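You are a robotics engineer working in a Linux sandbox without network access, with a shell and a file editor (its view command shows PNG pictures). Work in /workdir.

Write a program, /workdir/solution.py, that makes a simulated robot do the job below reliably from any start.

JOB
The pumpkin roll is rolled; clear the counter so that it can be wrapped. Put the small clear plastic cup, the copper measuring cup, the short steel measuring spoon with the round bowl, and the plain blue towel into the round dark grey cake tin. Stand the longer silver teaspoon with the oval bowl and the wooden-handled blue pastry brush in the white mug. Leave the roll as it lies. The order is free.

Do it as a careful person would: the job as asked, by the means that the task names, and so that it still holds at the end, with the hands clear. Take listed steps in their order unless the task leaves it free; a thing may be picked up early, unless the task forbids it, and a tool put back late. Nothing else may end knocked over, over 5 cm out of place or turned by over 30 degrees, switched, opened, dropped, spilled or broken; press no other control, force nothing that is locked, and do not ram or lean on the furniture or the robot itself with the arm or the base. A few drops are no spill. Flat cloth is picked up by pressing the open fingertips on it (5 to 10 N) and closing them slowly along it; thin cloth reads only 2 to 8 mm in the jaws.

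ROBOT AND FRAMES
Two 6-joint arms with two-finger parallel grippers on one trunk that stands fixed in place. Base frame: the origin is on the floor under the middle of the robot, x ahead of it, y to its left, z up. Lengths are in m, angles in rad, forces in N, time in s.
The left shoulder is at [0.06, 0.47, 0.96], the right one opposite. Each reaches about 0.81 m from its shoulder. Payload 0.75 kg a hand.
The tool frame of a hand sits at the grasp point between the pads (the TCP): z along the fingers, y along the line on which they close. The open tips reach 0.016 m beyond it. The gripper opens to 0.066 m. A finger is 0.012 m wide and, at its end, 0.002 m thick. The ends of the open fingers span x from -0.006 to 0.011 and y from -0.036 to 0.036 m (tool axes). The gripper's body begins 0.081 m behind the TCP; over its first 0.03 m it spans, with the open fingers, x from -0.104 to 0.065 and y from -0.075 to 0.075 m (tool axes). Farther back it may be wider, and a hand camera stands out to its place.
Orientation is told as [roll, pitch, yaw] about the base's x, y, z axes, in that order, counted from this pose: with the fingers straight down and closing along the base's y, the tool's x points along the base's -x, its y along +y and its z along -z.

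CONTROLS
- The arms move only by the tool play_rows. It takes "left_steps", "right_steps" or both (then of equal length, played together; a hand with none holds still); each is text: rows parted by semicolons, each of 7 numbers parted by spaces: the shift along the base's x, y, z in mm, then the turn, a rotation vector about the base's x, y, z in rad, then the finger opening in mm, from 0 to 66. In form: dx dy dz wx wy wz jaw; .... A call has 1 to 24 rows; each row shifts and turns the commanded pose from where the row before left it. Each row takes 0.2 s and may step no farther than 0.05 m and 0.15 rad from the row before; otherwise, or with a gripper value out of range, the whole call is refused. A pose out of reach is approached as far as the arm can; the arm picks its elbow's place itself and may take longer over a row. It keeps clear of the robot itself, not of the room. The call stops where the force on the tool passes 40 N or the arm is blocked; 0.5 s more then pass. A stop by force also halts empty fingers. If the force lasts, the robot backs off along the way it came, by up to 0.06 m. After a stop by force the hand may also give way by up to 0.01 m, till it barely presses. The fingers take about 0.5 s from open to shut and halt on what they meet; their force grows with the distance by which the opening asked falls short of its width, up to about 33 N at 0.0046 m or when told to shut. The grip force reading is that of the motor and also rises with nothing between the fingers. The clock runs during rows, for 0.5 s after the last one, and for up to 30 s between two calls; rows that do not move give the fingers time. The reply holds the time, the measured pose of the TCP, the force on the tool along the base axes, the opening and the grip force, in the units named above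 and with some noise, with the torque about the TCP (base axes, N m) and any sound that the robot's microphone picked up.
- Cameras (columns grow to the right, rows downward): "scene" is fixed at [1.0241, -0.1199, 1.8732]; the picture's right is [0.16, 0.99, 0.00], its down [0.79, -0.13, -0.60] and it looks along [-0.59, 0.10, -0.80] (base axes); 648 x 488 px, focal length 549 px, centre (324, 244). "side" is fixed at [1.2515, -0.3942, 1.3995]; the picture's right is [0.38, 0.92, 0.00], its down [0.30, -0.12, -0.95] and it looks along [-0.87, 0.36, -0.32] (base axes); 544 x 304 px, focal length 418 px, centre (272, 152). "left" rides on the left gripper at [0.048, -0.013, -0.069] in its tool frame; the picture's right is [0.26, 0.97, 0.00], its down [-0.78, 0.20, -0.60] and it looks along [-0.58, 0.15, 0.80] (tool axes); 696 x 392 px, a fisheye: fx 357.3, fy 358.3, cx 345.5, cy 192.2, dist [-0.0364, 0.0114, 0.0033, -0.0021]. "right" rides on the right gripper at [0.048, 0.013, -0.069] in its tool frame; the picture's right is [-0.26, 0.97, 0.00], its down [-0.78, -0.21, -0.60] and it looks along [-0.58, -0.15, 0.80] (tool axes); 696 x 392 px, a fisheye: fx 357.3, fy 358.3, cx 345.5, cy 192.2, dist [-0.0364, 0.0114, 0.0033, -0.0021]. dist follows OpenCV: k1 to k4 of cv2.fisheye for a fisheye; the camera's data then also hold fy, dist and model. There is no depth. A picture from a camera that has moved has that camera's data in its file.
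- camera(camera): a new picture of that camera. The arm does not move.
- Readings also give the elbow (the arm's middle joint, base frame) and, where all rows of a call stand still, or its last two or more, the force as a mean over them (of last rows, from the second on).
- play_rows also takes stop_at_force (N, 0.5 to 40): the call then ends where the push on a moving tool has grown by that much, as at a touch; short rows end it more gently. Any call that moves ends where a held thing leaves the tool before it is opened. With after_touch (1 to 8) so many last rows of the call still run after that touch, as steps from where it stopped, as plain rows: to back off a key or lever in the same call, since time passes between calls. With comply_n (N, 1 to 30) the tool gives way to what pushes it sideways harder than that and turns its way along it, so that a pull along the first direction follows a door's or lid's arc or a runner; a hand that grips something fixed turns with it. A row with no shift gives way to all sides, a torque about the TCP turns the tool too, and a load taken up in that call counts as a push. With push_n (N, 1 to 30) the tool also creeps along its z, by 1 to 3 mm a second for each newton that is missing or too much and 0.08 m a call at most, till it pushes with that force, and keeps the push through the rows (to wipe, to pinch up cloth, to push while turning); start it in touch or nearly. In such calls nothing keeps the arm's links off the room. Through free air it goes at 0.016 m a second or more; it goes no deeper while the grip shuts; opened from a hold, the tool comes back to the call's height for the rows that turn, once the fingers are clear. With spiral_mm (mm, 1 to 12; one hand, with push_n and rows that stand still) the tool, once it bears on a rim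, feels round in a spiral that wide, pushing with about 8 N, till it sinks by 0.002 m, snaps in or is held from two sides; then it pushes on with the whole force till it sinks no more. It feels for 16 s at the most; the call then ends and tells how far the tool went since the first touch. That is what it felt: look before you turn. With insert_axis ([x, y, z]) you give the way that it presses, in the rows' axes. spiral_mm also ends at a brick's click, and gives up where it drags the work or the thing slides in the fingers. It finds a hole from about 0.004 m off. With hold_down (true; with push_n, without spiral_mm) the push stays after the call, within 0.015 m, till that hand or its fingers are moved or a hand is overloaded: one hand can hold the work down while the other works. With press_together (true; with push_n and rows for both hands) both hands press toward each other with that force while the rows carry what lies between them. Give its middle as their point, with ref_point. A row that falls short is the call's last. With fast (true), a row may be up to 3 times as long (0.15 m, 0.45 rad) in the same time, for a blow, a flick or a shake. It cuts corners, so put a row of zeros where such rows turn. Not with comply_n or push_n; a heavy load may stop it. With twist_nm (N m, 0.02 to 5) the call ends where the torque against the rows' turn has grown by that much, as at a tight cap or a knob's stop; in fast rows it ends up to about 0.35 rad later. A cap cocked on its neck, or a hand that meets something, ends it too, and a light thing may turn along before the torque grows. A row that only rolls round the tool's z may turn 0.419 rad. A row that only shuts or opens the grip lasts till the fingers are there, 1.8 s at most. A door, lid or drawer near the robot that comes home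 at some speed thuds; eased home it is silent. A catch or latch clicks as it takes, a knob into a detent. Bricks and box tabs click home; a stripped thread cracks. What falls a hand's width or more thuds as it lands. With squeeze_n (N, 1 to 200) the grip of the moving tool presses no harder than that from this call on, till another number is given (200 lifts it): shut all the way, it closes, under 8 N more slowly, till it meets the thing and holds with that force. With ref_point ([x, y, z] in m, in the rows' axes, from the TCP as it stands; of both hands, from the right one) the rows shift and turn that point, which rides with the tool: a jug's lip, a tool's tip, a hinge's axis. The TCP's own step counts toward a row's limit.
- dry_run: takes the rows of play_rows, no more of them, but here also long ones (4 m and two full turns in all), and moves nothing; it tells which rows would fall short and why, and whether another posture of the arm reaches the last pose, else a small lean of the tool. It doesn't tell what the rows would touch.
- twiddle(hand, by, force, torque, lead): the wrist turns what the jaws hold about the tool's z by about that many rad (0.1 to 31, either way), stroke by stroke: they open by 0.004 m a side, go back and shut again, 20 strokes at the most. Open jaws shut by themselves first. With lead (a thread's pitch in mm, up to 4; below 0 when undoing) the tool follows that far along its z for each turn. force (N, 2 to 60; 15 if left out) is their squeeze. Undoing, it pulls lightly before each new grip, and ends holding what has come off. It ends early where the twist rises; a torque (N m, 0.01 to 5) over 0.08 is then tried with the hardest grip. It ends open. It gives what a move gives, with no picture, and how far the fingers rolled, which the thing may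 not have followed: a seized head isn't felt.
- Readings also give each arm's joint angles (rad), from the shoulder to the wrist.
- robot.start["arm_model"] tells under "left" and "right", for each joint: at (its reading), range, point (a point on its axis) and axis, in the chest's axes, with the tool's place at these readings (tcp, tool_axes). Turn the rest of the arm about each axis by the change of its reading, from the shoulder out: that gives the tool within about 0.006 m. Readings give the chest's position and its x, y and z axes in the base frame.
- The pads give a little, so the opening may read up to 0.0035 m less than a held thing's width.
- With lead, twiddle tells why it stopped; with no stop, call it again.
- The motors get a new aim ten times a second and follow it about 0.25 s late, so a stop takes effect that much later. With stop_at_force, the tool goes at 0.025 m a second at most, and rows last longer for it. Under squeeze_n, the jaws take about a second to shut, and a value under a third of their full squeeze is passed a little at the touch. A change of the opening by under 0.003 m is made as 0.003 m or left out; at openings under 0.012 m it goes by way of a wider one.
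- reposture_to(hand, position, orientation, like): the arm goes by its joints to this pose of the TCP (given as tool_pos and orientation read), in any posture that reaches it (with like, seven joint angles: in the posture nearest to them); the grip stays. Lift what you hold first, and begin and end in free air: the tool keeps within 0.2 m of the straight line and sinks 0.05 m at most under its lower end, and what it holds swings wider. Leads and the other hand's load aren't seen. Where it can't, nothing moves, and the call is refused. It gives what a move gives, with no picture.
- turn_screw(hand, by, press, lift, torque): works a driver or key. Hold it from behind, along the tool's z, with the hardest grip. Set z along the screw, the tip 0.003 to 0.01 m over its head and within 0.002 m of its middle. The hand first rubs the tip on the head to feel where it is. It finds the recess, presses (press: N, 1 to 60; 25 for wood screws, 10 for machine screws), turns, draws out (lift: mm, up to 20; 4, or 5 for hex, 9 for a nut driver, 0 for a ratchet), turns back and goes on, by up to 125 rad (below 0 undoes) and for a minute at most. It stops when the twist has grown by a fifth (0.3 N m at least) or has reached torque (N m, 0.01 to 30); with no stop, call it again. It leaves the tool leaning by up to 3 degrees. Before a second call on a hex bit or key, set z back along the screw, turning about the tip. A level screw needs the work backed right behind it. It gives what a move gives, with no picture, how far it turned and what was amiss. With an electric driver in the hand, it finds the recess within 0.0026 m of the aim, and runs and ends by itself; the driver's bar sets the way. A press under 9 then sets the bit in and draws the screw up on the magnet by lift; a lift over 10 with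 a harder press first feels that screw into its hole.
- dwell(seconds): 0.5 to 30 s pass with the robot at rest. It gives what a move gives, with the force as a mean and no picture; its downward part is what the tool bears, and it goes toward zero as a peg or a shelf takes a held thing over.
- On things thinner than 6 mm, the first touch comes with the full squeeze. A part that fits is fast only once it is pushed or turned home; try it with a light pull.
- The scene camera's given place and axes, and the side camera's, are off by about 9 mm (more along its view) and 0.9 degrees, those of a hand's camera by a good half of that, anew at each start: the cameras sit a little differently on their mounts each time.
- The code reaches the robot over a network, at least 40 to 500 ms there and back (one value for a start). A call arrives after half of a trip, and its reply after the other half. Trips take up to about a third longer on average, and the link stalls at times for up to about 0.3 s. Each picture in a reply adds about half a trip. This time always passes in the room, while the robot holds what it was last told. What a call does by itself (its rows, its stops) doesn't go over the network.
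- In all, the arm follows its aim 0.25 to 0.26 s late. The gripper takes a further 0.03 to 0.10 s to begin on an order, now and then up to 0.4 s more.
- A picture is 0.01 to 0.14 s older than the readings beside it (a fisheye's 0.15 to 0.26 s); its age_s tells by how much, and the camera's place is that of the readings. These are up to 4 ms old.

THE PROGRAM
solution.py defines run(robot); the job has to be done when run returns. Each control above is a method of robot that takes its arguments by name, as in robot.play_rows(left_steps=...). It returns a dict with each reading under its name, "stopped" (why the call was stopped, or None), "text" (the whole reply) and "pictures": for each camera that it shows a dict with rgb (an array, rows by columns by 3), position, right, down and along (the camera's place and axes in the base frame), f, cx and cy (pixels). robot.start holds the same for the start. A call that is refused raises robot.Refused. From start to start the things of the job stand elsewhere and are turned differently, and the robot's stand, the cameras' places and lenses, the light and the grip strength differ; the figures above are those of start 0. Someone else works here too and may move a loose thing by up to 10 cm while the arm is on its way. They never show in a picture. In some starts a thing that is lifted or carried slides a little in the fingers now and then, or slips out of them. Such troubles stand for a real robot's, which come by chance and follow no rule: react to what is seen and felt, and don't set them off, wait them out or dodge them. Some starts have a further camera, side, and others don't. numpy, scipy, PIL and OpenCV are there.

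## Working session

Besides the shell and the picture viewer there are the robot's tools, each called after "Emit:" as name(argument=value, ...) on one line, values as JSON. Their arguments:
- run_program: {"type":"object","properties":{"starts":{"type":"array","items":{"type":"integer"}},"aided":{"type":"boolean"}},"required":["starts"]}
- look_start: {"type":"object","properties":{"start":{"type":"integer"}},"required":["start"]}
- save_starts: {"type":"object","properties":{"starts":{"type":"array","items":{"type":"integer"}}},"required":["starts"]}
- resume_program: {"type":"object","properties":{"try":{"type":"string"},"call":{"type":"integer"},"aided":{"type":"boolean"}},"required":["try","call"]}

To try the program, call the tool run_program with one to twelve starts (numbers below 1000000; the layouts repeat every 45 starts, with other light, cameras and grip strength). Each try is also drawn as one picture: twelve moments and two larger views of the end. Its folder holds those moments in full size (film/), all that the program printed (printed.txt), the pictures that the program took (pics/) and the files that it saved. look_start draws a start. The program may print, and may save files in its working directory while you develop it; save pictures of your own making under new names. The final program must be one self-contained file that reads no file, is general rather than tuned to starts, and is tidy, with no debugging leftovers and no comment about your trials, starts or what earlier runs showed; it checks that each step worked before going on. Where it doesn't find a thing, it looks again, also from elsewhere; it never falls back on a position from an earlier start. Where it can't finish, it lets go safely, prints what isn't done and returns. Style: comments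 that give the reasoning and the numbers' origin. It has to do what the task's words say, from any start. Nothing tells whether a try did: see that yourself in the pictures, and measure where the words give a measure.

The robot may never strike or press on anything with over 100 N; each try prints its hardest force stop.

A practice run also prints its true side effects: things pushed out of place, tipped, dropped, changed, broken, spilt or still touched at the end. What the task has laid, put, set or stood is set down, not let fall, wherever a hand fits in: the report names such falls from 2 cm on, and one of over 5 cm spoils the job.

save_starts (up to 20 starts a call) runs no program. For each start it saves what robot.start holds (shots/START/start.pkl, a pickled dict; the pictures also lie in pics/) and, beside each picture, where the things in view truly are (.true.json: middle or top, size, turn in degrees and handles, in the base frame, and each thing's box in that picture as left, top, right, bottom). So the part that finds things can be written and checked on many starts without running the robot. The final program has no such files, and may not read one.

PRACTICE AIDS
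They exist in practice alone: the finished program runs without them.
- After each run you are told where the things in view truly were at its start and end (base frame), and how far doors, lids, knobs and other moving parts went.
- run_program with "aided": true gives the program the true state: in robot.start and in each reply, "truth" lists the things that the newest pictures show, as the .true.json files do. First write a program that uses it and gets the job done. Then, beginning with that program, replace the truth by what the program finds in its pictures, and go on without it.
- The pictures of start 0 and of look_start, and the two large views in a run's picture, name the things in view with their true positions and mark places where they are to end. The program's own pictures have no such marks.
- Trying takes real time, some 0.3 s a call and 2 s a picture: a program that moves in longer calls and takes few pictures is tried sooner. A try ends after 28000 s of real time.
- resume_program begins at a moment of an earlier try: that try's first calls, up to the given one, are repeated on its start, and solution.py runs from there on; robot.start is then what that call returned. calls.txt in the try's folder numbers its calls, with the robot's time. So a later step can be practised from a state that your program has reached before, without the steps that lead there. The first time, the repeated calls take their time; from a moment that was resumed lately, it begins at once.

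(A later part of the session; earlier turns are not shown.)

```bash
cd /workdir && cat src/a_head.py src/e_arm.py src/h_route.py
```

```text
"""Clear the counter: two cups, the measuring spoon and the towel go into the cake tin,
the teaspoon and the pastry brush are stood in the mug.

Lengths are in m, angles in rad; a pose is a pair (position, rotation matrix).
"""
import copy
from collections import Counter
from contextlib import suppress
from functools import cached_property, partial

import cv2
import numpy as np
from scipy.ndimage import distance_transform_edt, map_coordinates
from scipy.spatial.transform import Rotation

TOP = 0.91                      # height of a standard counter; the calibration takes up the rest
UP = np.array([0.0, 0.0, 1.0])
DOWN = np.diag([-1.0, 1.0, -1.0])   # tool axes at roll = pitch = yaw = 0
RANDOM = np.random.default_rng(0)


class Trouble(Exception):
    """A step did not work; the caller looks again and retries."""


class NoWay(Trouble):
    """Nothing has moved, for no fitting move was found."""


# ---------------------------------------------------------------- geometry

def rot(vector):
    return Rotation.from_rotvec(vector).as_matrix()


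def rotvec(matrix):
    return Rotation.from_matrix(matrix).as_rotvec()


def about(axis, angle):
    """Rotations about x, y or z (axis 0, 1, 2) for an array of angles."""
    angle = np.asarray(angle, float)
    i, j = (axis + 1) % 3, (axis + 2) % 3
    m = np.zeros(angle.shape + (3, 3))
    m[..., axis, axis] = 1
    m[..., i, i] = m[..., j, j] = np.cos(angle)
    m[..., j, i] = np.sin(angle)
    m[..., i, j] = -m[..., j, i]
    return m


def apply(matrix, vector):
    return np.einsum('...ij,...j->...i', matrix, vector)


def inverse(matrix):
    return np.swapaxes(matrix, -1, -2)


def unit(vector):
    return vector / np.linalg.norm(vector, axis=-1, keepdims=True)


def apart(a, b):
    """Seen from above."""
    return np.linalg.norm((a - b)[..., :2], axis=-1)


def heading(angle):
    angle = np.asarray(angle, float)
    return np.stack([np.cos(angle), np.sin(angle), np.zeros(angle.shape)], -1)


def wrap(angle):
    return (angle + np.pi) % (2 * np.pi) - np.pi


def tool_axes(azimuth, tilt, roll=0.0):
    """Fingers leaning from straight down by `tilt` toward `azimuth`, rolled about themselves."""
    return about(2, azimuth) @ about(1, -np.asarray(tilt)) @ about(2, roll) @ DOWN


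def combinations(*lists):
    return [a.ravel() for a in np.meshgrid(*lists, indexing='ij')]


# ---------------------------------------------------------------- moving an arm

STILL = np.zeros(3), np.zeros(3)        # a row's shift and turn


class Arm(Kinematics):
    """Moves the tool to true poses, making up for the lag of the soft joints."""

    # Measured between command and reading: each joint trails by its friction band.
    BAND = np.array([.003, .016, .007, .003, .004, .004])

    def __init__(self, robot, side):
        super().__init__(side)
        self.robot = robot
        self.palm = np.vstack(palm_parts(side))
        self.jaw = OPEN                 # the opening that is asked for
        self.held = None                # the thing in the fingers, in tool axes
        self.parked = False
        self.aim = None                 # the commanded pose, while it is known
        self.sense = np.zeros(6, int)   # the way each joint last turned
        self.trim = np.zeros((3, 6))    # by sense: what the lag model has lately missed
        self.read(robot.start)
        self.goal = self.q              # where the last move was meant to end
        self.lens = View(robot.start['pictures'][side], self)

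    def read(self, reply):
        self.reply = reply
        self.q = self.joints(reply)
        self.opening = reply[self.side + '_opening']

    def lag(self, q, sense):
        """By how much the command has to lead; the arm's weight sags shoulder and elbow."""
        elbow, wrist, tcp, _ = forward(q)
        levers = np.array([elbow, wrist, tcp])[:, :2] @ heading(q[0])[:2]
        sag = 0, levers @ (.026, .03, .014), .006, 0, 0, 0
        return self.BAND * sense + self.trim[sense, range(6)] - sag

    def sync(self):
        """Rows are steps from the commanded pose, which a stop leaves unknown: set it anew."""
        self.sense[:] = 0
        tcp, axes = self.nominal(self.q + self.lag(self.q, self.sense))
        try:
            self.read(self.robot.reposture_to(
                hand=self.side, position=tcp.tolist(), like=list(self.reply[self.side + '_joint angles']),
                orientation=Rotation.from_matrix(axes @ DOWN).as_euler('xyz').tolist()))
        except self.robot.Refused:      # the measured pose is the next best guess
            tcp, axes = self.nominal(self.q)
        self.aim, self.goal = (tcp, axes), self.q

    def play(self, rows, **options):
        """Play rows of (shift, turn, opening)."""
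        text = ['%.3f %.3f %.3f %.5f %.5f %.5f %.1f' % (*shift * 1000, *turn, jaw * 1000)
                for shift, turn, jaw in rows]
        for part in np.array_split(text, -(-len(text) // 24)):
            self.read(self.robot.play_rows(**{self.side + '_steps': ';'.join(part)}, **options))
            if self.reply['stopped']:
                self.aim = None
                raise Trouble('the %s arm stopped: %s' % (self.side, self.reply['stopped']))

    def follow(self, path, step=0.035, learn=True):
        """Go through joint waypoints at about `step` a row, easing in and out. Without `learn`
        the move may end in touch."""
        if self.aim is None:
            self.sync()
        path = densify(np.vstack([self.q, path]))
        tcp, axes = self.nominal(path)
        turns = np.c_[np.linalg.norm(rotvec(axes[1:] @ inverse(axes[:-1])), axis=1), np.diff(path, axis=0)]
        # 0.13 rad of the tool or of a joint count as 35 mm.
        effort = np.maximum(np.linalg.norm(np.diff(tcp, axis=0), axis=1), 0.27 * np.abs(turns).max(1))
        effort = np.r_[0, np.cumsum(effort + 1e-9)]
        speeds = np.r_[0.5, np.ones(int(effort[-1] / step)), 0.6, 0.2]
        rows, turned, run = [], path[0].copy(), np.zeros(6)
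        for mark in np.cumsum(speeds) / speeds.sum() * effort[-1]:
            q = np.array([np.interp(mark, effort, joint) for joint in path.T])
            moving = np.abs(q - turned) > 0.0016        # one count of the encoders
            sense = np.where(moving, np.sign(q - turned), self.sense).astype(int)
            run = np.where(sense == self.sense, run, 0) + moving * np.abs(q - turned)
            turned[moving], self.sense = q[moving], sense
            aim = self.nominal(q + self.lag(q, sense))
            shift, turn = aim[0] - self.aim[0], rotvec(aim[1] @ self.aim[1].T)
            parts = int(max(np.linalg.norm(shift) / 0.049, np.linalg.norm(turn) / 0.148)) + 1
            rows += [(shift / parts, turn / parts, self.jaw)] * parts
            self.aim = aim
        self.goal, self.parked = path[-1], False
        self.play(rows)
        if learn:
            # Joints that were well under way show their true lag.
            missed = np.clip(self.goal - self.q, -0.01, 0.01) * (run > 0.012)
            self.trim[self.sense, range(6)] += 0.6 * missed
            self.trim = np.clip(self.trim, -0.015, 0.015)

    def slide(self, tcp, axes=None, step=0.012, learn=True):
        """Go in a straight line; gives how far the tool ended from this place."""
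        here, turned = self.pose(self.q)
        turn = np.zeros(3) if axes is None else rotvec(axes @ turned.T)
        count = int(max(np.linalg.norm(tcp - here) / 0.01, np.linalg.norm(turn) / 0.05)) + 1
        shares = np.arange(1, count + 1)[:, None] / count
        path = self.solve(here + shares * (tcp - here), rot(shares * turn) @ turned)
        self.follow(np.clip(path, LOW - 0.05, HIGH + 0.05), step, learn)
        return self.pose(self.q)[0] - tcp

    def set_jaw(self, opening, **options):
        self.jaw = opening
        self.play([(*STILL, opening)], **options)

    def holds(self):
        """Empty fingers shut to 0; the towel reads 2 mm or more."""
        return bool(self.held) and self.opening > 0.001 and 'left the tool' not in str(self.reply['stopped'])

    def picture(self, screens=()):
        self.read(self.robot.dwell(seconds=0.8))        # the exposure takes a moment to adapt
        return View(self.robot.camera(camera=self.side)['pictures'][self.side], self, screens)

    def tip(self):
        """Points on the fingers and on what they hold, in tool axes."""
        return np.vstack([finger_points(self.opening)] + ([self.held.cloud[:60]] if self.held else []))

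    def hulls(self):
        """Convex clusters of points that enclose the arm as it stands."""
        elbow, wrist, tcp, axes = self.chain(self.q)
        cube = box(*[(-.045, .045)] * 3, 0.09)
        hand = palm_parts(self.side) + np.split(finger_points(self.opening, (.016, -.043, -.072)), 2)
        return ([np.vstack([a + cube, b + cube]) for a, b in
                 ((SHOULDER[self.side], elbow), (elbow, wrist), (wrist, tcp - 0.14 * axes[:, 2]))]
                + [tcp + part @ axes.T for part in hand])

    def field(self, *postures):
        """Around the arm as it stands, and in these postures too."""
        elbow, wrist, tcp, axes = self.chain(np.array([self.q, *postures]))
        joints = [SHOULDER[self.side] + 0 * tcp, elbow, wrist, tcp - 0.14 * axes[..., 2]]
        links = np.linspace(joints[:-1], joints[1:], 16).reshape(-1, 1, 3) + box(*[(-.03, .03)] * 3, 0.03)
        hand = carried(np.vstack([self.palm, self.tip()]), tcp, axes)
        return Field(np.vstack([*links, *hand]), 0.01, 0.015)


def densify(path, step=0.04):
    """Joint waypoints no more than `step` apart."""
    pieces = [np.linspace(a, b, int(np.abs(b - a).max() / step) + 2)[1:]
              for a, b in zip(path, path[1:])]
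    return np.vstack([path[:1], *pieces])


# ---------------------------------------------------------------- keeping clear

class Room:
    """What the hand has to keep clear of: the counter, `firm` shapes, and `loose` ones that a
    thing in the hand may nudge aside. It enters `shunned` ones only where it has to."""

    FAR = 0.035

    def __init__(self, firm=(), loose=(), shunned=()):
        self.firm, self.loose, self.shunned = list(firm), list(loose), list(shunned)

    def distance(self, points, radius=0.0):
        """Of balls from the nearest shape, up to FAR; the counter is not counted."""
        distance = np.full(points.shape[:-1], self.FAR)
        for shape in self.firm + self.loose:
            distance = np.minimum(distance, shape.distance(points) - radius)
        return distance

    def least(self, points):
        """The least distance for each entry of the first axis."""
        return self.distance(points).min(tuple(range(1, points.ndim - 1)))

    def gap(self, points, radius=0.0):
        """The least distance of each set of balls from the things and the counter."""
        return np.minimum(self.distance(points, radius), points[..., 2] - radius - TOP).min(-1)

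    def body_gap(self, arm, q):
        """The same for the forearm (35 mm thick about its axis) and the hand but its fingers."""
        elbow, wrist, tcp, axes = arm.chain(q)
        forearm = np.linspace(elbow, wrist, 8, axis=-2)
        return np.minimum(self.gap(forearm, 0.035), self.gap(carried(arm.palm, tcp, axes)))

    def whole_gap(self, arm, q):
        return np.minimum(self.body_gap(arm, q), self.gap(carried(arm.tip(), *arm.pose(q))))


def carried(points, tcp, axes):
    """Points given in tool axes, for each of the tool's poses."""
    return tcp[..., None, :] + points @ inverse(axes)


def route(arm, goal, room, urgent=False):
    """Joint waypoints to `goal` that keep 30 mm clear, or as much as the two ends allow. If they
    can, they also pass higher than the mug, for it may be moved while the arm is on its way.
    An `urgent` move takes the best way even if it is tight."""
    def faults(vias):
        """By how much this way comes too near, and a cost for keeping less than is wished."""
        path = densify(np.vstack([arm.q, vias, goal]), 0.03)
        tcp, axes = arm.pose(path)
        gone = np.r_[0, np.cumsum(np.linalg.norm(np.diff(tcp, axis=0), axis=1))]

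        def lack(values, slope, enough):
            needed = np.minimum(values[0] + slope * gone, values[-1] + slope * (gone[-1] - gone))
            return np.maximum(np.minimum(needed - 0.004, enough) - values, 0).max()

        gap, height = room.whole_gap(arm, path), carried(arm.tip(), tcp, axes)[..., 2].min(1)
        cost = lack(gap, 0.2, 0.03) + 0.2 * lack(height, 0.5, MUG_RIM + 0.01)
        if room.shunned:
            cost += lack(Room(room.shunned).whole_gap(arm, path), 0.2, 0.02)
        return lack(gap, 0.06, 0.014), cost

    low, high = np.minimum(LOW, arm.q), np.maximum(HIGH, arm.q)
    best, least = None, (np.inf, np.inf)
    # First up and over: a turn of the shoulder lifts the hand about 0.6 m a rad.
    for lifts in sorted(zip(*combinations(*[(0, .07, .14, .22, .32, .45)] * 2)), key=sum):
        first, last = np.array([arm.q, goal]) - np.outer(lifts, np.eye(6)[1])
        vias = np.clip([first, (first + last) / 2, last], low, high)
        too_near, cost = faults(vias)
        if (found := (too_near, cost + 0.005 * sum(lifts))) < least:
            best, least = vias, found
        if cost == 0:
            break
    # Then, if need be, random detours.
    for count in range(400):
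        if least[0] == 0:
            break
        change = RANDOM.normal(0, (0.05, 0.12, 0.25)[count % 3], (3, 6)) * (RANDOM.random((3, 1)) < 0.6)
        vias = np.clip(best + change, low, high)
        if (found := faults(vias)) < least:
            best, least = vias, found
    if least[0] > 0.001 and not urgent:
        raise NoWay('no free way for the %s arm' % arm.side)
    return np.vstack([best, goal])


def visibility(view, clear, points):
    pixels = np.round(view.project(points)).astype(int)
    return clear[np.clip(pixels[..., 1], 0, len(clear) - 1),
                 np.clip(pixels[..., 0], 0, clear.shape[1] - 1)]


def best_view(arm, spots, earlier, room, distance, roll=None):
    """Joint angles from which the hand's camera adds the most to the `earlier` views of `spots`.
    `roll` asks for a wrist angle."""
    random, count = np.random.default_rng(len(earlier)), 5000
    lens = arm.lens
    lens.opening = arm.opening
    lens.place()
    lens_tcp, lens_axes = arm.pose(lens.q)
    # The picture is free of the fingers from its top edge down to about row 120.
    eye, ray = lens.mount[0], lens.mount[1] @ lens.rays(np.array([lens.centre[0], 95]))
    target = spots[random.integers(len(spots), size=count)]
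    outward = np.arctan2(*(target - SHOULDER[arm.side]).T[1::-1])
    axes = tool_axes(outward + random.uniform(-1.6, 1.6, count), random.uniform(-.3, 1.1, count),
                     random.uniform(-np.pi, np.pi, count))
    tcp = target - apply(axes, eye + ray * distance * random.uniform(1, 1.5, (count, 1)))
    q = arm.solve(tcp, axes)
    usable = (slack(q) > 0.05) & (q[:, 2] > CRANK + 0.55) & ((axes @ ray)[:, 2] < -0.55)
    if roll is not None:
        usable &= np.abs(q[:, 5] - roll) < 0.6
    tcp, axes, q = (a[usable][:400] for a in (tcp, axes, q))
    sight = spots - (tcp + axes @ eye)[:, None]
    length, sight = np.linalg.norm(sight, axis=-1), unit(sight)
    worth = (visibility(lens, lens.unblocked(), lens_tcp + (spots - tcp[:, None]) @ axes @ lens_axes.T)
             * np.maximum(-sight[..., 2], 0) * np.minimum(1, distance / length))
    for view in earlier:
        # A second look is worth little from the same side and more from another.
        before = unit(spots - view.position)
        near = np.linalg.norm(spots - view.position, axis=-1) < 1.7 * distance
        apart = 1 - np.exp(-((sight - before) ** 2).sum(-1) / 0.2)
        worth *= np.where(near & (visibility(view, view.unblocked(), spots) > 0),
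                          0.25 + 0.45 * apart, 1)
    worth /= 1 + 0.05 * np.abs(q - arm.q).max(1, keepdims=True)
    order = np.argsort(-worth.mean(1))
    order = order[Room(room.firm + room.shunned, room.loose).whole_gap(arm, q[order]) > 0.03]
    order = order[:3000 // len(spots)]
    # Nothing may stand in the line of sight.
    lines = spots[:, None] + sight[order][:, :, None] * np.arange(0.025, distance, 0.01)[:, None]
    worth = (worth[order] * ramp(room.distance(lines).min(-1), 0.003, 0.012)).mean(1)
    if not worth.any():
        raise NoWay('no place to look from')
    return q[order[worth.argmax()]]
```

```bash
cd /workdir && cat src/j_watch.py src/f_things.py
```

```text
# ---------------------------------------------------------------- keeping track of the counter

# Here the hands hide nothing of the counter from the scene camera.
PARKING = {'left': np.array([0.30, 0.42, 1.17]), 'right': np.array([0.30, -0.40, 1.17])}
# The stretch of counter that each hand's camera surveys: its ends in x and in y.
BEAT = {'left': ((0.36, 0.70), (-0.1, 0.3)), 'right': ((0.42, 0.72), (-0.4, 0.12))}
HOME = {CLEAR_CUP: TIN, COPPER_CUP: TIN, MEASURING_SPOON: TIN, TEASPOON: MUG, BRUSH: MUG}
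SIMILAR = {CLEAR_CUP, MEASURING_SPOON, TEASPOON}        # in colour and in the size of their bowls


def sure(thing, least=0.38):
    """In two close views a thing mostly scores 0.4 to 0.7, and a chance match 0.35 at most."""
    return thing is not None and thing.score > least and thing.seen > 0.8


def spots_over(x, y, spacing=0.03):
    return np.stack(combinations(np.arange(*x, spacing), np.arange(*y, spacing), [TOP]), -1)


class Kitchen:
    """The two arms, what is known of the counter, and the ways to look at it."""

    def __init__(self, robot):
        self.robot = robot
        self.arms = [Arm(robot, side) for side in SHOULDER]
        self.things = {}            # by kind, as last seen; not what is in a hand
        self.stowed = set()         # the kinds that are in their homes
        self.lost = set()           # those that are no longer where they were last seen
        self.fallen = Counter()     # those that have slipped out: the tries left to take them again
        self.towel = None           # points on it
        self.snags = []             # where the present load has come down on something
        self.nudge = np.zeros(6)    # of the scene camera
        # Until the counter has been surveyed, all of it counts as taken up to the mug's height.
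        self.clutter = Field(box((0.3, 0.9), (-0.6, 0.8), (TOP, MUG_RIM), 0.02), 0.02)
        self.surveyed, self.ours, self.slab = [], [], None

    def others(self, *kinds):
        return [thing for kind, thing in self.things.items() if kind not in kinds]

    def room(self, arm=None, without=None, postures=()):
        """What is in the way. For a given arm that includes the other one, also in `postures`."""
        beside = [other.field(*postures) for other in self.arms if arm and other is not arm]
        return Room([self.clutter] + beside + self.others(without, *self.stowed),
                    [thing for thing in self.others() if thing.kind in self.stowed] + self.snags, self.sway())

    def sway(self):
        """The standing brush is a long lever on the mug, and may have swung round since it was seen."""
        if MUG in self.things and BRUSH in self.stowed | self.lost:
            return [Thing(SWAY, self.things[MUG].position, LEVEL)]
        return []

    def move(self, arm, goal, urgent=False):
        arm.follow(route(arm, goal, self.room(arm), urgent))

    def park(self, but=None):
        """Take the free arms out of the way."""
        for arm in self.arms:
            if arm is not but and not arm.parked and not arm.held:
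                self.move(arm, arm.solve(PARKING[arm.side], DOWN), urgent=True)
                arm.parked = True

    def screens(self, but=None, loads=True):
        """What hides the counter from the cameras."""
        hulls = [hull for arm in self.arms if arm is not but for hull in arm.hulls()]
        return hulls + [hull for arm in self.arms if arm.held and loads
                        for hull in arm.held.carried(*arm.pose(arm.q)).hulls]

    def scene(self, loads=True):
        view = View(self.robot.camera(camera='scene')['pictures']['scene'], None, self.screens(None, loads))
        view.nudge = self.nudge
        view.place()
        return view

    def picture(self, arm, loads=True):
        return arm.picture(self.screens(arm, loads))

    def look(self, spots, count=2, distance=0.19):
        """New views of these spots, by a free hand if one can see them, and by the scene camera."""
        def reluctance(arm):
            return apart(spots.mean(0), SHOULDER[arm.side]) + 0.15 * arm.parked + 10 * bool(arm.held)

        views = []
        for arm in sorted(self.arms, key=reluctance):
            with suppress(NoWay):
                while len(views) < count:
                    self.park(but=arm)
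                    self.move(arm, best_view(arm, spots, views, self.room(arm), distance))
                    views.append(self.picture(arm))
        return views + [self.scene()]

    def tour(self, rolls, earlier=()):
        """Views of all the counter; different wrist angles tell the errors of the joints apart."""
        views = []
        for arm in self.arms:
            self.park(but=arm)
            for roll in rolls:
                own = [view for view in [*earlier, *views] if view.arm is arm]
                with suppress(NoWay):
                    self.move(arm, best_view(arm, spots_over(*BEAT[arm.side]), own, self.room(arm), 0.24, roll))
                    views.append(self.picture(arm))
        self.park()
        return views

    def survey(self):
        """Calibrate the arms on a round of pictures, and find everything in these."""
        views = []
        for _ in range(3):
            views += self.tour((0, 1.3, 2.5, 0.6, -1.3, -2.5, -0.6), views)
            scene = self.scene()
            if calibrate(self.arms, [scene] + views):
                break
        else:
            raise Trouble('the cameras could not be calibrated')
        self.nudge, views = scene.nudge, [scene] + views
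        # The large and the colourful first: they then cannot be taken for one of the spoons.
        for kind in TIN, MUG, BRUSH, COPPER_CUP, TEASPOON, MEASURING_SPOON, CLEAR_CUP:
            found = self.unrivalled(kind, views, self.others())
            if found and found[0].score > 0.25:
                self.things[kind] = found[0]
            if not found or not sure(found[0]):
                self.lost.add(kind)
        self.towel = find_towel(views, self.others())
        self.ours = [thing.cloud for thing in self.others()] + [self.towel] * (self.towel is not None)
        self.surveyed, self.slab = views, find_slab(views)
        self.clutter = clutter(views, self.slab, self.ours)
        self.check([scene])

    def worktop(self, thing):
        """The map of where this thing could be laid: the bare counter and its own place."""
        own = np.zeros(COUNTER.shape, np.uint8)
        fill_hull(own, COUNTER.index(thing.cloud)[:, ::-1])
        return self.slab & (bare_counter([self.scene()]) | (cv2.dilate(own, np.ones((5, 5))) > 0))

    def note(self, thing):
        """Take down a thing's new pose; what is in it has moved along."""
        kind, before = thing.kind, self.things.get(thing.kind, thing)
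        for inside in self.stowed:
            if HOME.get(inside) is kind:
                self.things[inside] = self.things[inside].shifted(thing.middle - before.middle)
        self.things[kind] = thing
        if self.clutter.distance(thing.cloud).min() < 0:      # the survey took it for clutter
            self.ours.append(thing.cloud)
            self.clutter = clutter(self.surveyed, self.slab, self.ours)

    def check(self, views):
        """Bring the things on the counter up to date; tells whether none of them has gone."""
        in_place = True
        for kind in [kind for kind in self.things if kind not in self.stowed | self.lost]:
            thing, shown, others = self.things[kind], views, self.others(kind)
            if self.in_tin(kind):
                shown, others = [against_tin(view, self.things[TIN]) for view in views], self.others(kind, TIN)
            again = refit(thing, shown, others)
            if sure(again):
                # A partial view must not spoil a pose that it bears out nearly as well.
                if fit([thing], np.zeros((1, 3)), shown, others, 0.001).score < 0.8 * again.score:
                    self.note(again)
            elif again and again.seen > 0.2 and again.score < 0.11:
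                in_place = False
                self.lost.add(kind)
                for guess in self.candidates(kind, views, others, thing.middle)[:1]:
                    if guess.score > 0.25:
                        self.note(guess)
        return in_place

    def in_tin(self, kind):
        return self.things[kind].level == TIN_FLOOR and TIN in self.things

    def search_tin(self, kind, views):
        """The thing in the tin, or None. The things in there look much alike, so nearness to
        where it was last known has to help."""
        tin, last = self.things[TIN], self.things.get(kind, self.things[TIN])
        found = search(kind, [against_tin(view, tin) for view in views], self.others(kind, TIN),
                       TIN_FLOOR, tin.middle, TIN_INSIDE, 4)
        return max((thing for thing in found if thing.score > 0.22 and thing.seen > 0.7
                    and apart(thing.cloud, tin.middle).max() < TIN_INSIDE + 0.015),
                   key=lambda thing: thing.score - 3 * apart(thing.middle, last.middle), default=None)

    def unrivalled(self, kind, views, others, near=None):
        """The likeliest places of a thing on the counter, but for those that a similar thing
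        fits better whose own place is not known."""
        found = search(kind, views, others, near=near)
        placed = {kind, *self.stowed, *(thing.kind for thing in others)}
        placed |= {arm.held.kind for arm in self.arms if arm.held}
        for similar in SIMILAR - placed if kind in SIMILAR else ():
            for rival in search(similar, views, others, near=near)[:1]:
                found = [thing for thing in found
                         if thing.score > rival.score or apart(thing.middle, rival.middle) > 0.02]
        return found

    def candidates(self, kind, views, others, near=None):
        """The same, with what the survey took for clutter marked down as a likely look-alike."""
        found = self.unrivalled(kind, views, others, near)
        for thing in found:
            thing.score -= 0.1 * (np.median(self.clutter.distance(thing.cloud)) < 0.005)
        return sorted((thing for thing in found if thing.score > 0.17), key=lambda thing: -thing.score)

    def suspects(self, kind):
        """Where a thing may be: where it was, what the scene camera shows, what a new tour shows."""
        last = [self.things[kind]] if kind in self.things else []
        if kind not in self.lost:
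            yield from last
        self.park()
        shown = self.candidates(kind, [self.scene()], self.others(kind))[:2]
        yield from sorted(last + shown, key=lambda thing: -getattr(thing, 'score', 0.25))
        yield from self.candidates(kind, self.tour((0, 1.3, -1.3)) + [self.scene()], self.others(kind))[:3]

    def locate(self, kind):
        """Find a thing by new, close views. A poor match counts only if nothing else turns up:
        a spoon that juts out over the counter's edge has no better one."""
        thing, poor = None, []
        for suspect in self.suspects(kind):
            views = self.look(suspect.cloud[:20])
            found = self.candidates(kind, views, self.others(kind, *self.lost), suspect.middle)[:1]
            if found and sure(found[0], 0.3):
                thing = found[0]
            elif kind in HOME and TIN in self.things and apart(suspect.middle, self.things[TIN].middle) < 0.16:
                thing = self.search_tin(kind, views)
            if thing:
                break
            poor += [match for match in found if sure(match, 0.22)]
        thing = thing or max(poor, key=lambda match: match.score, default=None)
        self.lost.discard(kind)
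        if thing is None:
            gone = {kind} | {inside for inside in self.stowed if HOME.get(inside, TIN) is kind}
            self.things = {other.kind: other for other in self.others(*gone)}
            self.stowed -= gone
            raise NoWay('the %s was not found' % kind.name)
        self.note(thing)
        self.check(views)

    def catch_up(self):
        """Find whatever has been moved, for it may be in the way."""
        for kind in sorted(self.lost, key=lambda kind: -kind.radius):
            try:
                self.locate(kind)
            except Trouble as trouble:
                print(trouble)

    def home(self, kind):
        home = HOME.get(kind, TIN)
        if home not in self.things:
            self.locate(home)
        return self.things[home]

    def locate_towel(self):
        """Points on the towel, from a hand's view: the scene camera alone is up to 15 mm off."""
        for attempt in range(3):
            if attempt or self.towel is None:
                self.park()
                views = [self.scene()] + (self.tour((0, 1.3, -1.3)) if attempt == 2 else [])
                self.towel = find_towel(views, self.others(TIN))
            if self.towel is not None:
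                guess, views = self.towel.mean(0), self.look(spread_out(self.towel, 30), 1, 0.24)
                on_tin = apart(guess, self.home(TOWEL).middle) < TIN_INSIDE + 0.03      # after a miss
                self.towel = find_towel(views, self.others(TIN, *self.stowed - {BRUSH}), TIN_RIM if on_tin else TOP)
                if self.towel is not None and apart(self.towel.mean(0), guess) < (0.08 if on_tin else 0.03):
                    return self.check(views)
        raise NoWay('the towel was not found')

# ---------------------------------------------------------------- the things of the job

LEVEL, FLIPPED = np.eye(3), about(0, np.pi)


def circle(z, radius, x=0.0, across=None, count=24):
    """A level circle, or an ellipse if `across` gives its half width."""
    return heading(np.arange(count) * 2 * np.pi / count) * (radius, across or radius, 0) + (x, 0, z)


def section(x, width, low, high):
    y = width / 2
    return np.array([(x, -y, low), (x, -y, high), (x, y, high), (x, y, low)])


def spread_out(points, count):
    """Some of the points, each the farthest from those before it, so that the first few already
    outline the shape."""
    chosen, distance = [], np.linalg.norm(points - points.mean(0), axis=1) + 1
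    for _ in range(count):
        chosen.append(points[distance.argmax()])
        distance = np.minimum(distance, np.linalg.norm(points - chosen[-1], axis=1))
    return np.array(chosen)


class Field:
    """A table of the distance from a cloud of balls of this radius."""

    REACH = 0.07

    def __init__(self, cloud, cell, radius=0.0):
        self.cell, self.low = cell, cloud.min(0) - self.REACH - radius
        self.size = cloud.max(0) + self.REACH + radius - self.low
        empty = np.ones((self.size / cell).astype(int) + 2, np.uint8)
        empty[tuple(np.round((cloud - self.low) / cell).astype(int).T)] = 0
        # First within each layer and then across them: all at once takes six times the memory.
        most = int((self.REACH + radius) / cell) + 1
        within = np.minimum(most, [cv2.distanceTransform(layer, cv2.DIST_L2, cv2.DIST_MASK_PRECISE)
                                   for layer in empty]) ** 2
        square = within.copy()
        for step in range(1, most):
            np.minimum(square[step:], within[:-step] + step ** 2, out=square[step:])
            np.minimum(square[:-step], within[step:] + step ** 2, out=square[:-step])
        self.table = np.sqrt(square) * cell - radius

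    def distance(self, points):
        points = points - self.low
        inside = (points > 0) & (points < self.size)
        inside = inside[..., 0] & inside[..., 1] & inside[..., 2]
        distance = np.full(inside.shape, self.REACH)
        distance[inside] = map_coordinates(self.table, points[inside].T / self.cell, order=1)
        return distance


class Kind:
    """The shape of a thing in its own axes, which start under the middle of its bowl or head,
    with x along its handle. Each part is (colour, outline, outline, ...), lofted between these.
    Each grip is (x, z, width, round): where the fingers take it, by a round body or a flat handle."""

    def __init__(self, name, *parts, rests=(LEVEL,), grips=(), squeeze=200):
        self.name, self.grips, self.squeeze = name, np.array(grips), squeeze
        self.rests = rests      # the ways it may lie
        self.parts = [(colour, [np.vstack(pair) for pair in zip(outlines, outlines[1:])])
                      for colour, *outlines in parts]
        surface = []
        for _, *outlines in parts:
            for a, b in zip(outlines, outlines[1:]):
                for outline in np.linspace(a, b, int(np.abs(b - a).max() / 0.002) + 2):
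                    after = np.roll(outline, 1, 0)
                    steps = int(np.linalg.norm(after - outline, axis=1).max() / 0.002) + 1
                    surface += list(np.linspace(outline, after, steps, endpoint=False))
        self.cloud, self.field = spread_out(np.vstack(surface), 250), Field(np.vstack(surface), 0.002)
        self.middle = self.parts[0][1][0].mean(0)
        self.radius = np.linalg.norm(self.cloud - self.middle, axis=1).max()
        self.span = self.cloud[:, 0].min(), self.cloud[:, 0].max()
        self.handled = self.span[1] > 1.2 * self.cloud[:, 1].max()
        self.colours = {colour: [hull for same, hulls in self.parts if same == colour for hull in hulls]
                        for colour, _ in self.parts if colour}


def cup_rests(slope):
    """Upside down, upright, or on its side, rolled at most until its tab meets the counter."""
    return [FLIPPED, LEVEL, *about(1, slope - np.pi / 2) @ about(2, np.linspace(-2.03, 2.03, 7))]


# All sizes were measured in calibrated pictures.
TIN_FLOOR, TIN_RIM, TIN_INSIDE = TOP + 0.004, TOP + 0.075, 0.095
MUG_FLOOR, MUG_RIM, MUG_INSIDE = TOP + 0.007, TOP + 0.095, 0.035
TIN = Kind('cake tin', ('dark', circle(0, .098), circle(.075, .103)),
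           (None, circle(.004, TIN_INSIDE), circle(.075, .098)))
MUG = Kind('mug', ('pale', circle(0, .038), circle(.095, .039)),
           ('white', circle(.094, .039), circle(.095, .039)),
           (None, circle(.007, MUG_INSIDE), circle(.095, MUG_INSIDE)),
           ('pale', *(section(0, .013, .023, .031) @ about(1, -turn) * (1.2, 1, 1) + (.039, 0, .053)
                      for turn in np.linspace(0, np.pi, 6))))
# The fingers close lightly on the cups: plastic gives, and a tapered wall shoots out of a hard grip.
CLEAR_CUP = Kind('clear cup', ('grey', circle(0, .017), circle(.033, .023)),
                 ('grey', section(.023, .014, .032, .033), section(.038, .014, .032, .033)),
                 rests=cup_rests(0.18), grips=[(0, .0165, .044, True)], squeeze=8)
COPPER_CUP = Kind('copper cup', ('copper', circle(0, .019), circle(.03, .028)),
                  ('copper', section(.028, .016, .029, .03), section(.046, .016, .029, .03)),
                  rests=cup_rests(0.29), grips=[(0, .015, .054, True)], squeeze=5)
MEASURING_SPOON = Kind('measuring spoon', ('steel', circle(0, .012), circle(.014, .018)),
                       ('steel', section(.018, .009, .011, .013), section(.066, .011, .009, .012)),
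                       rests=(LEVEL, FLIPPED),
                       grips=[(0, .012, .036, True)] * 3 + [(x, .011, .009, False) for x in (.033, .04, .05)])
TEASPOON = Kind('teaspoon', ('steel', circle(.002, .014, 0, .009), circle(.009, .023, 0, .0145)),
                ('steel', section(.023, .005, .009, .011), section(.05, .006, .009, .011),
                 section(.117, .01, .001, .003)),
                rests=(LEVEL, FLIPPED), grips=[(x, .008, .007, False) for x in (.04, .08, .09, .1)])
BRUSH = Kind('pastry brush',
             ('blue', section(-.027, .036, 0, .011), section(.027, .036, 0, .011)),
             ('wood', section(.027, .025, .001, .009), section(.08, .017, .001, .009),
              section(.179, .017, .001, .009)),
             grips=[(x, .005, .024 if x < .06 else .018, False) for x in (.045, .08, .095, .11, .13, .15)])
# The space above the mug in which the brush's handle may be, whichever way it leans.
SWAY = Kind('sway', (None, circle(.095, .04), circle(.21, .09), circle(.215, .001)))
# The towel as it hangs from the fingers, in tool axes.
TOWEL = Kind('towel', ('blue', circle(.016, .06, 0, .01), circle(.11, .08, 0, .04)))


def standing(kind, foot, top, spin):
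    """Position and axes of a utensil whose head stands at `foot` and whose handle runs through `top`."""
    x, y, z = np.moveaxis(top - foot, -1, 0)
    azimuth, lean = np.arctan2(y, x), np.arctan2(np.hypot(x, y), z)
    axes = about(2, azimuth) @ about(1, lean) @ about(2, spin - azimuth) @ about(1, -np.pi / 2)
    return foot - axes @ (kind.span[0], 0, 0.005), axes


class Thing:
    """A thing of known shape at a pose."""

    level = None        # the height of what it lies on

    def __init__(self, kind, position, axes):
        self.kind, self.position, self.axes = kind, position, axes

    @classmethod
    def lying(cls, kind, spot, yaw, rest=0, level=TOP):
        """With the middle of its first part over `spot`."""
        axes = about(2, yaw) @ kind.rests[rest]
        middle = axes @ kind.middle
        thing = cls(kind, np.r_[spot[:2] - middle[:2], level - (kind.cloud @ axes[2]).min()], axes)
        thing.yaw, thing.rest, thing.level = yaw, rest, level
        return thing

    def shifted(self, shift):
        thing = copy.copy(self)
        thing.position = self.position + shift
        return thing

    def carried(self, tcp, axes):
        """For a thing given in tool axes: where it is with the tool at this pose."""
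        return Thing(self.kind, tcp + axes @ self.position, axes @ self.axes)

    def seen_from(self, tcp, axes):
        return Thing(self.kind, (self.position - tcp) @ axes, axes.T @ self.axes)

    def world(self, points):
        return self.position + points @ self.axes.T

    def distance(self, points):
        return self.kind.field.distance((points - self.position) @ self.axes)

    @property
    def middle(self):
        return self.world(self.kind.middle)

    @property
    def foot(self):
        """The tip of a utensil's head."""
        return self.world(np.array([self.kind.span[0], 0, 0.005]))

    @property
    def cloud(self):
        return self.world(self.kind.cloud)

    @property
    def hulls(self):
        return [self.world(hull) for _, hulls in self.kind.parts for hull in hulls]
```

```bash
cd /workdir && cat exp/dbg.py build.sh lg.sh t_rake.py rp.py ed.py vw.py; cat src/d_hand.py
```

```text
# ================= development logging (not part of the final program)
import pickle, time, sys, traceback, builtins
np.set_printoptions(precision=1, suppress=True, linewidth=220)
_out = open('out.txt', 'w'); _S = dict(t=0, n=0, truth={}, pics=0, job=None); _D = []
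_NAMES = {'clear cup': 'small clear cup', 'copper cup': 'copper measuring cup', 'measuring spoon': 'steel measuring spoon'}
def L(*a): builtins.print('[%3d %4.0fs]' % (_S['n'], _S['t']), *a, file=_out, flush=True)
def print(*a):
    L('PRINT', *a); builtins.print(*a); e = sys.exc_info()[1]
    if e and not isinstance(e, Trouble): L('CRASH', traceback.format_exc())
class _Abort(BaseException): pass
class _Robot:
    def __init__(s, r): s.r = r; s.start = r.start; s.Refused = r.Refused; s.note(r.start)
    def note(s, r):
        _S['t'] = r.get('time', _S['t'])
        for t in r.get('truth', []): _S['truth'][t['name']] = dict(t, n=_S['n'])
        if r.get('stopped'): L('STOPPED', r['stopped'], r['text'][:300].replace('\n', ' '))
        for k in r:
            if 'sound' in k or 'hear' in k: L('SOUND', r[k])
    def __getattr__(s, k):
        def f(**a):
            if _S['pics'] > 170: raise _Abort()
            r = getattr(s.r, k)(**a); _S['n'] += 1; _S['pics'] += k == 'camera'; s.note(r); return r
        return f
def _d(v): return dict(focal=v.focal, centre=v.centre, dist=v.dist, position=v.position, axes=v.axes, side=v.arm and v.arm.side, clear=np.packbits(v.clear), n=v.n, before=getattr(v, 'before', None))
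def _t(t): return None if t is None else dict({k: x for k, x in vars(t).items() if k != 'kind'}, kind=t.kind.name)
def _dump(tag, views, **k):
    j = _S['job']; _D.append(dict(tag=tag, n=_S['n'], views=[_d(v) for v in views], things={k.name: _t(t) for k, t in j.things.items()}, stowed=[k.name for k in j.stowed], truth=dict(_S['truth']),
        arms={a.side: dict(pose=a.pose(a.q), opening=a.opening, held=_t(a.held), hulls=a.hulls()) for a in j.arms}, **k))
def _s(t):
    if t is None: return 'None'
    o = '%s %s' % (t.kind.name, t.middle * 1000)
    if hasattr(t, 'yaw'): o += ' yaw %d rest %d' % (np.degrees(t.yaw), t.rest)
    if hasattr(t, 'score'): o += ' sc %.2f seen %.2f' % (t.score, t.seen)
    return o
def _truth(kind):
    t = _S['truth'].get(_NAMES.get(kind.name, kind.name))
    return '' if not t else 'TRUE@%d %s %s' % (t['n'], np.array(t['centre']) * 1000, {k: x for k, x in t.items() if k in ('yaw', 'top_z', 'tilt', 'tilt_deg')})
def _wrap(owner, name, after=None, before=None):
    f = getattr(owner, name) if owner else globals()[name]
    def g(*a, **k):
        if before: before(*a, **k)
        t0 = time.process_time(); r = f(*a, **k); _S['dt'] = time.process_time() - t0
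        if after: after(r, *a, **k)
        return r
    if owner: setattr(owner, name, g)
    else: globals()[name] = g
def _g(g): return 'tilt %d roll %d cost %.1f open %d' % (np.degrees(np.arccos(-g.axes[2, 2])), np.degrees(np.arcsin(g.axes[2, 1])), g.cost, g.opening * 1000)
_wrap(View, '__init__', lambda r, v, *a: setattr(v, 'n', _S['pics']))
_wrap(None, 'calibrate', lambda r, arms, v: L('calibrate', r, len(v), '%.0fs' % _S['dt']))
_wrap(None, 'search', lambda r, kind, v, *a, **k: L('  search', len(v), '|'.join(_s(t) for t in r[:1]), ['%.2f' % t.score for t in r[1:3]], _truth(kind), '%.0fs' % _S['dt']))
_wrap(Kitchen, 'survey', lambda r, s: _dump('survey', s.surveyed, slab=s.slab, errors=[a.errors for a in s.arms]))
_wrap(Kitchen, 'look', lambda r, *a, **k: _dump('look', r))
_wrap(Kitchen, 'locate', None, lambda s, kind: L('locate', kind.name))
_wrap(Job, 'stow', None, lambda s, kind: (_S.update(depth=0), L('=== stow', kind.name)))
def _chk(s, views):
    L('  check', len(views), ' '.join('%s:%s' % (k.name[:5], 'x' if t is None else '%.2f/%.2f/%.0f' % (t.score, t.seen, 1000 * np.linalg.norm(t.middle - s.things[k].middle))) for k in s.things if k not in s.stowed and k not in s.lost for t in [refit(s.things[k], views, s.others(k))]))
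    if len(views) < 3: _dump('check', views)
_wrap(Kitchen, 'check', None, _chk)
_wrap(None, 'relay_plan', lambda r, *a: L('relay %.1f' % r[0], r[1] and (r[1].side, _g(r[2]), _s(r[3])), '%.0fs' % _S['dt']), lambda *a: _S.update(depth=1))
_wrap(None, 'direct_plan', lambda r, arms, th, *a: _S.get('depth') or L('direct %.1f' % r[0], r[1] and (r[1].side, _g(r[2]), 'x %.3f' % ((r[2].point - th.position) @ th.axes[:, 0]), 'drop', _g(r[3])), '%.0fs' % _S['dt']))
_wrap(Job, 'plan_drop', lambda r, s, arm, *a: L('  drop', _g(r), r.tcp * 1000, 'lean %d end 1' % np.degrees(np.arccos(abs((r.axes @ arm.held.axes)[2, 0])))))
_wrap(Job, 'reach', lambda r, s, arm, way: (L('  reach miss', r * 1000, 'turn', np.degrees(rotvec(arm.pose(arm.q)[1] @ way.axes.T)), 'F', np.array(arm.reply[arm.side + '_force'])), _S.get('snap') and not arm.held and _dump('reach', [s.picture(arm)])))
_wrap(Arm, 'set_jaw', lambda r, arm, o, **k: o == 0 and L('  shut opening %.1f grip %.1f' % (arm.opening * 1000, arm.reply[arm.side + '_grasp_force'])))
_wrap(Job, 'take', lambda r, s, arm, *a: (L('  lifted opening %.1f' % (arm.opening * 1000)), _S.get('snap') and _dump('lifted', [s.picture(arm, False)])))
_wrap(Job, 'open_hand', None, lambda s, arm, *o: L('  let go at opening %.1f' % (arm.opening * 1000)))
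_wrap(Job, 'audit', None, lambda s: L('=== audit'))
_wrap(None, 'towel_lies', lambda r, *a: L('  towel lies', r))
def _rh(r, held, tcp, axes, views):
    h = r.seen_from(tcp, axes); L('  in hand', _s(r), 'shift', (h.position - held.position) * 1000, 'turn', np.degrees(rotvec(h.axes @ held.axes.T)), _truth(r.kind), '%.0fs' % _S['dt']); _dump('held', views, fit=_t(r))
_wrap(None, 'fit_held', _rh)
_wrap(None, 'fit_standing', lambda r, rel, mug, views: (L('  standing', _s(r), r and r.cloud.mean(0) * 1000, _truth(rel.kind), '%.0fs' % _S['dt']), _dump('standing', views, fit=_t(r or rel))))
_wrap(None, 'changes', lambda r, a, b, mug: setattr(r, 'before', a.n))
_wrap(None, 'find_towel', lambda r, *a: L('  towel', None if r is None else (r.mean(0) * 1000, len(r) * .04), _S['truth'].get('plain tea towel', {}).get('centre')))
_wrap(Job, 'easiest', lambda r, s, arms, o, what: L('  ', what, r[0].side, _g(r[1]), r[1].tcp * 1000))
_wrap(Job, 'stow_towel', None, lambda s: L('=== towel'))
_wrap(Kitchen, '__init__', lambda r, s, *a: _S.update(job=s))
_run = run
def run(robot):
    try: _run(_Robot(robot))
    except _Abort: print('too many pictures')
    L('done cpu %.0f' % time.process_time())
    pickle.dump(_D, open('data.pkl', 'wb'))
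#!/bin/sh
cd /workdir; if [ "$1" = final ]; then cat src/[a-z]_*.py > solution.py; else cat src/[a-z]_*.py exp/dbg.py > solution.py; fi
python -m py_compile solution.py && (python -m pyflakes solution.py 2>/dev/null; wc -l solution.py)
#!/bin/sh
# lg.sh RUN [pattern to drop]
grep -v "${2:-search 15\|locate \| check }" /workdir/runs/$1*/out.txt | sed "s/{'yaw': /y/; s/, 'tilt': / t/; s/}//; s/  */ /g; s/stopped in row/row/; s/; the commanded pose is now the measured one//" | cut -c1-${3:-200}
from rp import *
def plan(K,kind):
    th=K.things[kind]; loose=[t for t in K.others(kind,BRUSH) if t.kind in HOME and t.kind not in K.stowed]
    room=Room([K.clutter]+[K.things[TIN],K.things[MUG]],loose)
    t=time.time(); c,arm,g,w=rake_plan(K.arms,th,K.things[BRUSH],room); t=time.time()-t
    print(kind.name,th.middle,'d %.3f'%min(apart(th.middle,s) for s in SHOULDER.values()),'cost %.1f'%c,'%.0fs'%t,end=' ')
    if arm is None: print(); return
    b=K.things[BRUSH]; B=b.seen_from(g.tcp,g.axes).carried(w.tcp,w.axes)
    print(arm.side,'grip x %.3f tilt %d cost %.1f'%((g.point-b.position)@b.axes[:,0],np.degrees(np.arccos(-g.axes[2,2])),g.cost),'brush x',B.axes[:,0],'y',B.axes[:,1],'tcp',w.tcp,'stroke',w.stroke,'bend %.2f'%(w.q[0,2]-CRANK),'left %.3f'%min(apart(th.middle+w.stroke,s) for s in SHOULDER.values()))
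if __name__=='__main__':
  for run,n in ('034_start21',60),('027_start30',100):
    K,D,d=kitchen(run,n)
    for kind in CLEAR_CUP,COPPER_CUP:
        if kind not in K.stowed: plan(K,kind)
# replay helpers: a Kitchen at a logged moment
from vw import *
class FakeArm(Arm):
    def __init__(s,side,e):
        Kinematics.__init__(s,side); s.errors=e; s.palm=np.vstack(palm_parts(side)); s.opening=OPEN; s.held=None; s.q=s.solve(PARKING[side],DOWN)
def kitchen(run,n):
    D=loadrun(run); S=[d for d in D if d['tag']=='survey'][0]; d=[d for d in D if d['n']<=n][-1]
    K=Job.__new__(Job); K.arms=[FakeArm(s,e) for s,e in zip(SHOULDER,S['errors'])]
    K.surveyed=views(S); K.slab=S['slab']; T=[thing(t) for t in S['things'].values()]
    K.ours=[t.cloud for t in T]+[find_towel(K.surveyed,T)]; K.clutter=clutter(K.surveyed,K.slab,K.ours)
    K.things={KINDS[k]:thing(t) for k,t in d['things'].items()}; K.stowed={KINDS[k] for k in d['stowed'] if k in KINDS}; K.lost=set(); K.snags=[]
    return K,D,d
def gaps(arm,w,room,load):
    pose=arm.pose(w.q[None]); f=finger_points(np.array([w.opening]))[:,None]
    return 'slack %.3f fingers %.1f load %.1f loose %.1f body %s'%(slack(w.q).min(),1000*room.least(carried(f,*pose))[0],1000*Room(room.firm).least(carried(load,*pose))[0],1000*Room(room.loose).least(carried(load,*pose))[0],np.round(1000*room.body_gap(arm,w.q),1))
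def sub(f,a,b):
    f='/workdir/src/'+f+'.py' if '/' not in f else f
    s=open(f).read(); assert s.count(a)==1,(f,a,s.count(a)); open(f,'w').write(s.replace(a,b))
from dev import *
KINDS={k.name:k for k in (TIN,MUG,BRUSH,COPPER_CUP,TEASPOON,MEASURING_SPOON,CLEAR_CUP)}
def thing(d):
    t=Thing(KINDS[d['kind']],d['position'],d['axes']); t.__dict__.update({k:v for k,v in d.items() if k!='kind'}); return t
def rundir(r): return glob.glob('/workdir/runs/%s*'%r)[0]
def loadrun(r):
    D=pickle.load(open(rundir(r)+'/data.pkl','rb'))
    for d in D: d['dir']=rundir(r)
    return D
def views(d):
    out=[]
    for v in d['views']:
        v=dict(v)
        if 'rgb' not in v:
            v['rgb']=cv2.imread(sorted((f for f in glob.glob(d['dir']+'/pics/*.png') if '/000_' not in f),key=lambda f:int(f.split('/')[-1].split('_')[0]))[v['n']-1])[...,::-1].copy()
            v['clear']=np.unpackbits(v['clear']).reshape(v['rgb'].shape[:2])
        out.append(undump(v))
    return out
def held(d):
    for a in d['arms'].values():
        if a['held']: return thing(a['held']).carried(*a['pose'])
def outline(im,proj,hulls,col=(0,255,0)):
    m=np.zeros(im.shape[:2],np.uint8)
    for h in hulls: fill_hull(m,proj(h))
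    cv2.drawContours(im,cv2.findContours(m,cv2.RETR_LIST,cv2.CHAIN_APPROX_NONE)[0],-1,col,1)
def tile(v,c,half,things=(),size=300,label=''):
    im,proj=crop(v,c,half,-v.axes[:,1],size)
    for t,col in zip(things,[(0,255,0),(0,0,255),(255,0,0),(255,255,0)]*3):
        if t is not None: outline(im,proj,t.hulls,col)
    cv2.putText(im,label,(3,12),0,.4,(0,255,255),1); return im
def sheet(ims,cols=4,f='/tmp/m.png'):
    h=max(i.shape[0] for i in ims); w=max(i.shape[1] for i in ims)
    S=np.zeros((-(-len(ims)//cols)*h,cols*w,3),np.uint8)
    for k,i in enumerate(ims): S[k//cols*h:k//cols*h+i.shape[0],k%cols*w:k%cols*w+i.shape[1]]=i
    cv2.imwrite(f,S)
if __name__=='__main__':
    # vw.py RUN name half n1 n2 ...
    D=loadrun(sys.argv[1]); name=sys.argv[2]; half=float(sys.argv[3]); ims=[]
    for d in D:
        if str(d['n']) in sys.argv[4:]:
            h=held(d); ts=[thing(t) for k,t in d['things'].items() if k.startswith(name)]
            t=ts[0] if ts else h
            for v in views(d): ims.append(tile(v,t.cloud.mean(0),half,[] if os.environ.get('NO') else [t],label='%s %d %s'%(d['tag'],d['n'],v.side)))
    sheet(ims)

# ---------------------------------------------------------------- the hand's shape

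OPEN = 0.066


def box(x, y, z, spacing):
    """Points on the faces of a box."""
    axes = [np.linspace(a, b, int(np.ceil((b - a) / spacing)) + 1) for a, b in (x, y, z)]
    points = np.stack(combinations(*axes), -1)
    return points[((points == points.min(0)) | (points == points.max(0))).any(1)]


# Sections through a finger, measured in pictures of the hand: z, the two edges in x, and the
# inner and outer face in y from the pad.
FINGER = np.array([[.016, -.003, .008, 0, .002], [-.02, -.018, .018, .002, .017],
                   [-.043, -.027, .027, .004, .025], [-.072, -.021, .021, .007, .029]])


def finger_points(opening, heights=(.016, .01, .003, -.005, -.013, -.022, -.032, -.043, -.057)):
    """Points along the edges of both fingers, in tool axes, for one opening or an array of them."""
    z = np.array(heights)
    x0, x1, y0, y1 = (np.interp(-z, -FINGER[:, 0], column) for column in FINGER.T[1:])
    one = np.array([(x, y, z) for x in (x0, (x0 + x1) / 2, x1) for y in (y0, y1)])
    one = one.transpose(2, 0, 1).reshape(-1, 3) + np.multiply.outer(opening, [(0, 0.5, 0)])
    return np.concatenate([one, one * (1, -1, 1)], -2)


def palm_parts(side):
    """The finger rail, the camera, the housing opposite it, its bracket and the motor, in tool
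    axes. The points lie close enough that a thin rim cannot slip in between them."""
    y = -.014 if side == 'left' else .014
    camera = [(x, y + dy, z) for x, z in ((.04, -.08), (.055, -.072), (.063, -.081), (.052, -.092), (.03, -.095))
              for dy in (-.008, .008)]
    return [box((-.022, .022), (-.076, .076), (-.107, -.072), .015), np.array(camera),
            box((-.107, -.055), (-.024, .024), (-.14, -.1), .014),
            box((-.045, .024), (-.02, .02), (-.134, -.112), .014),
            box((-.03, .03), (-.03, .03), (-.2, -.14), .02)]
```

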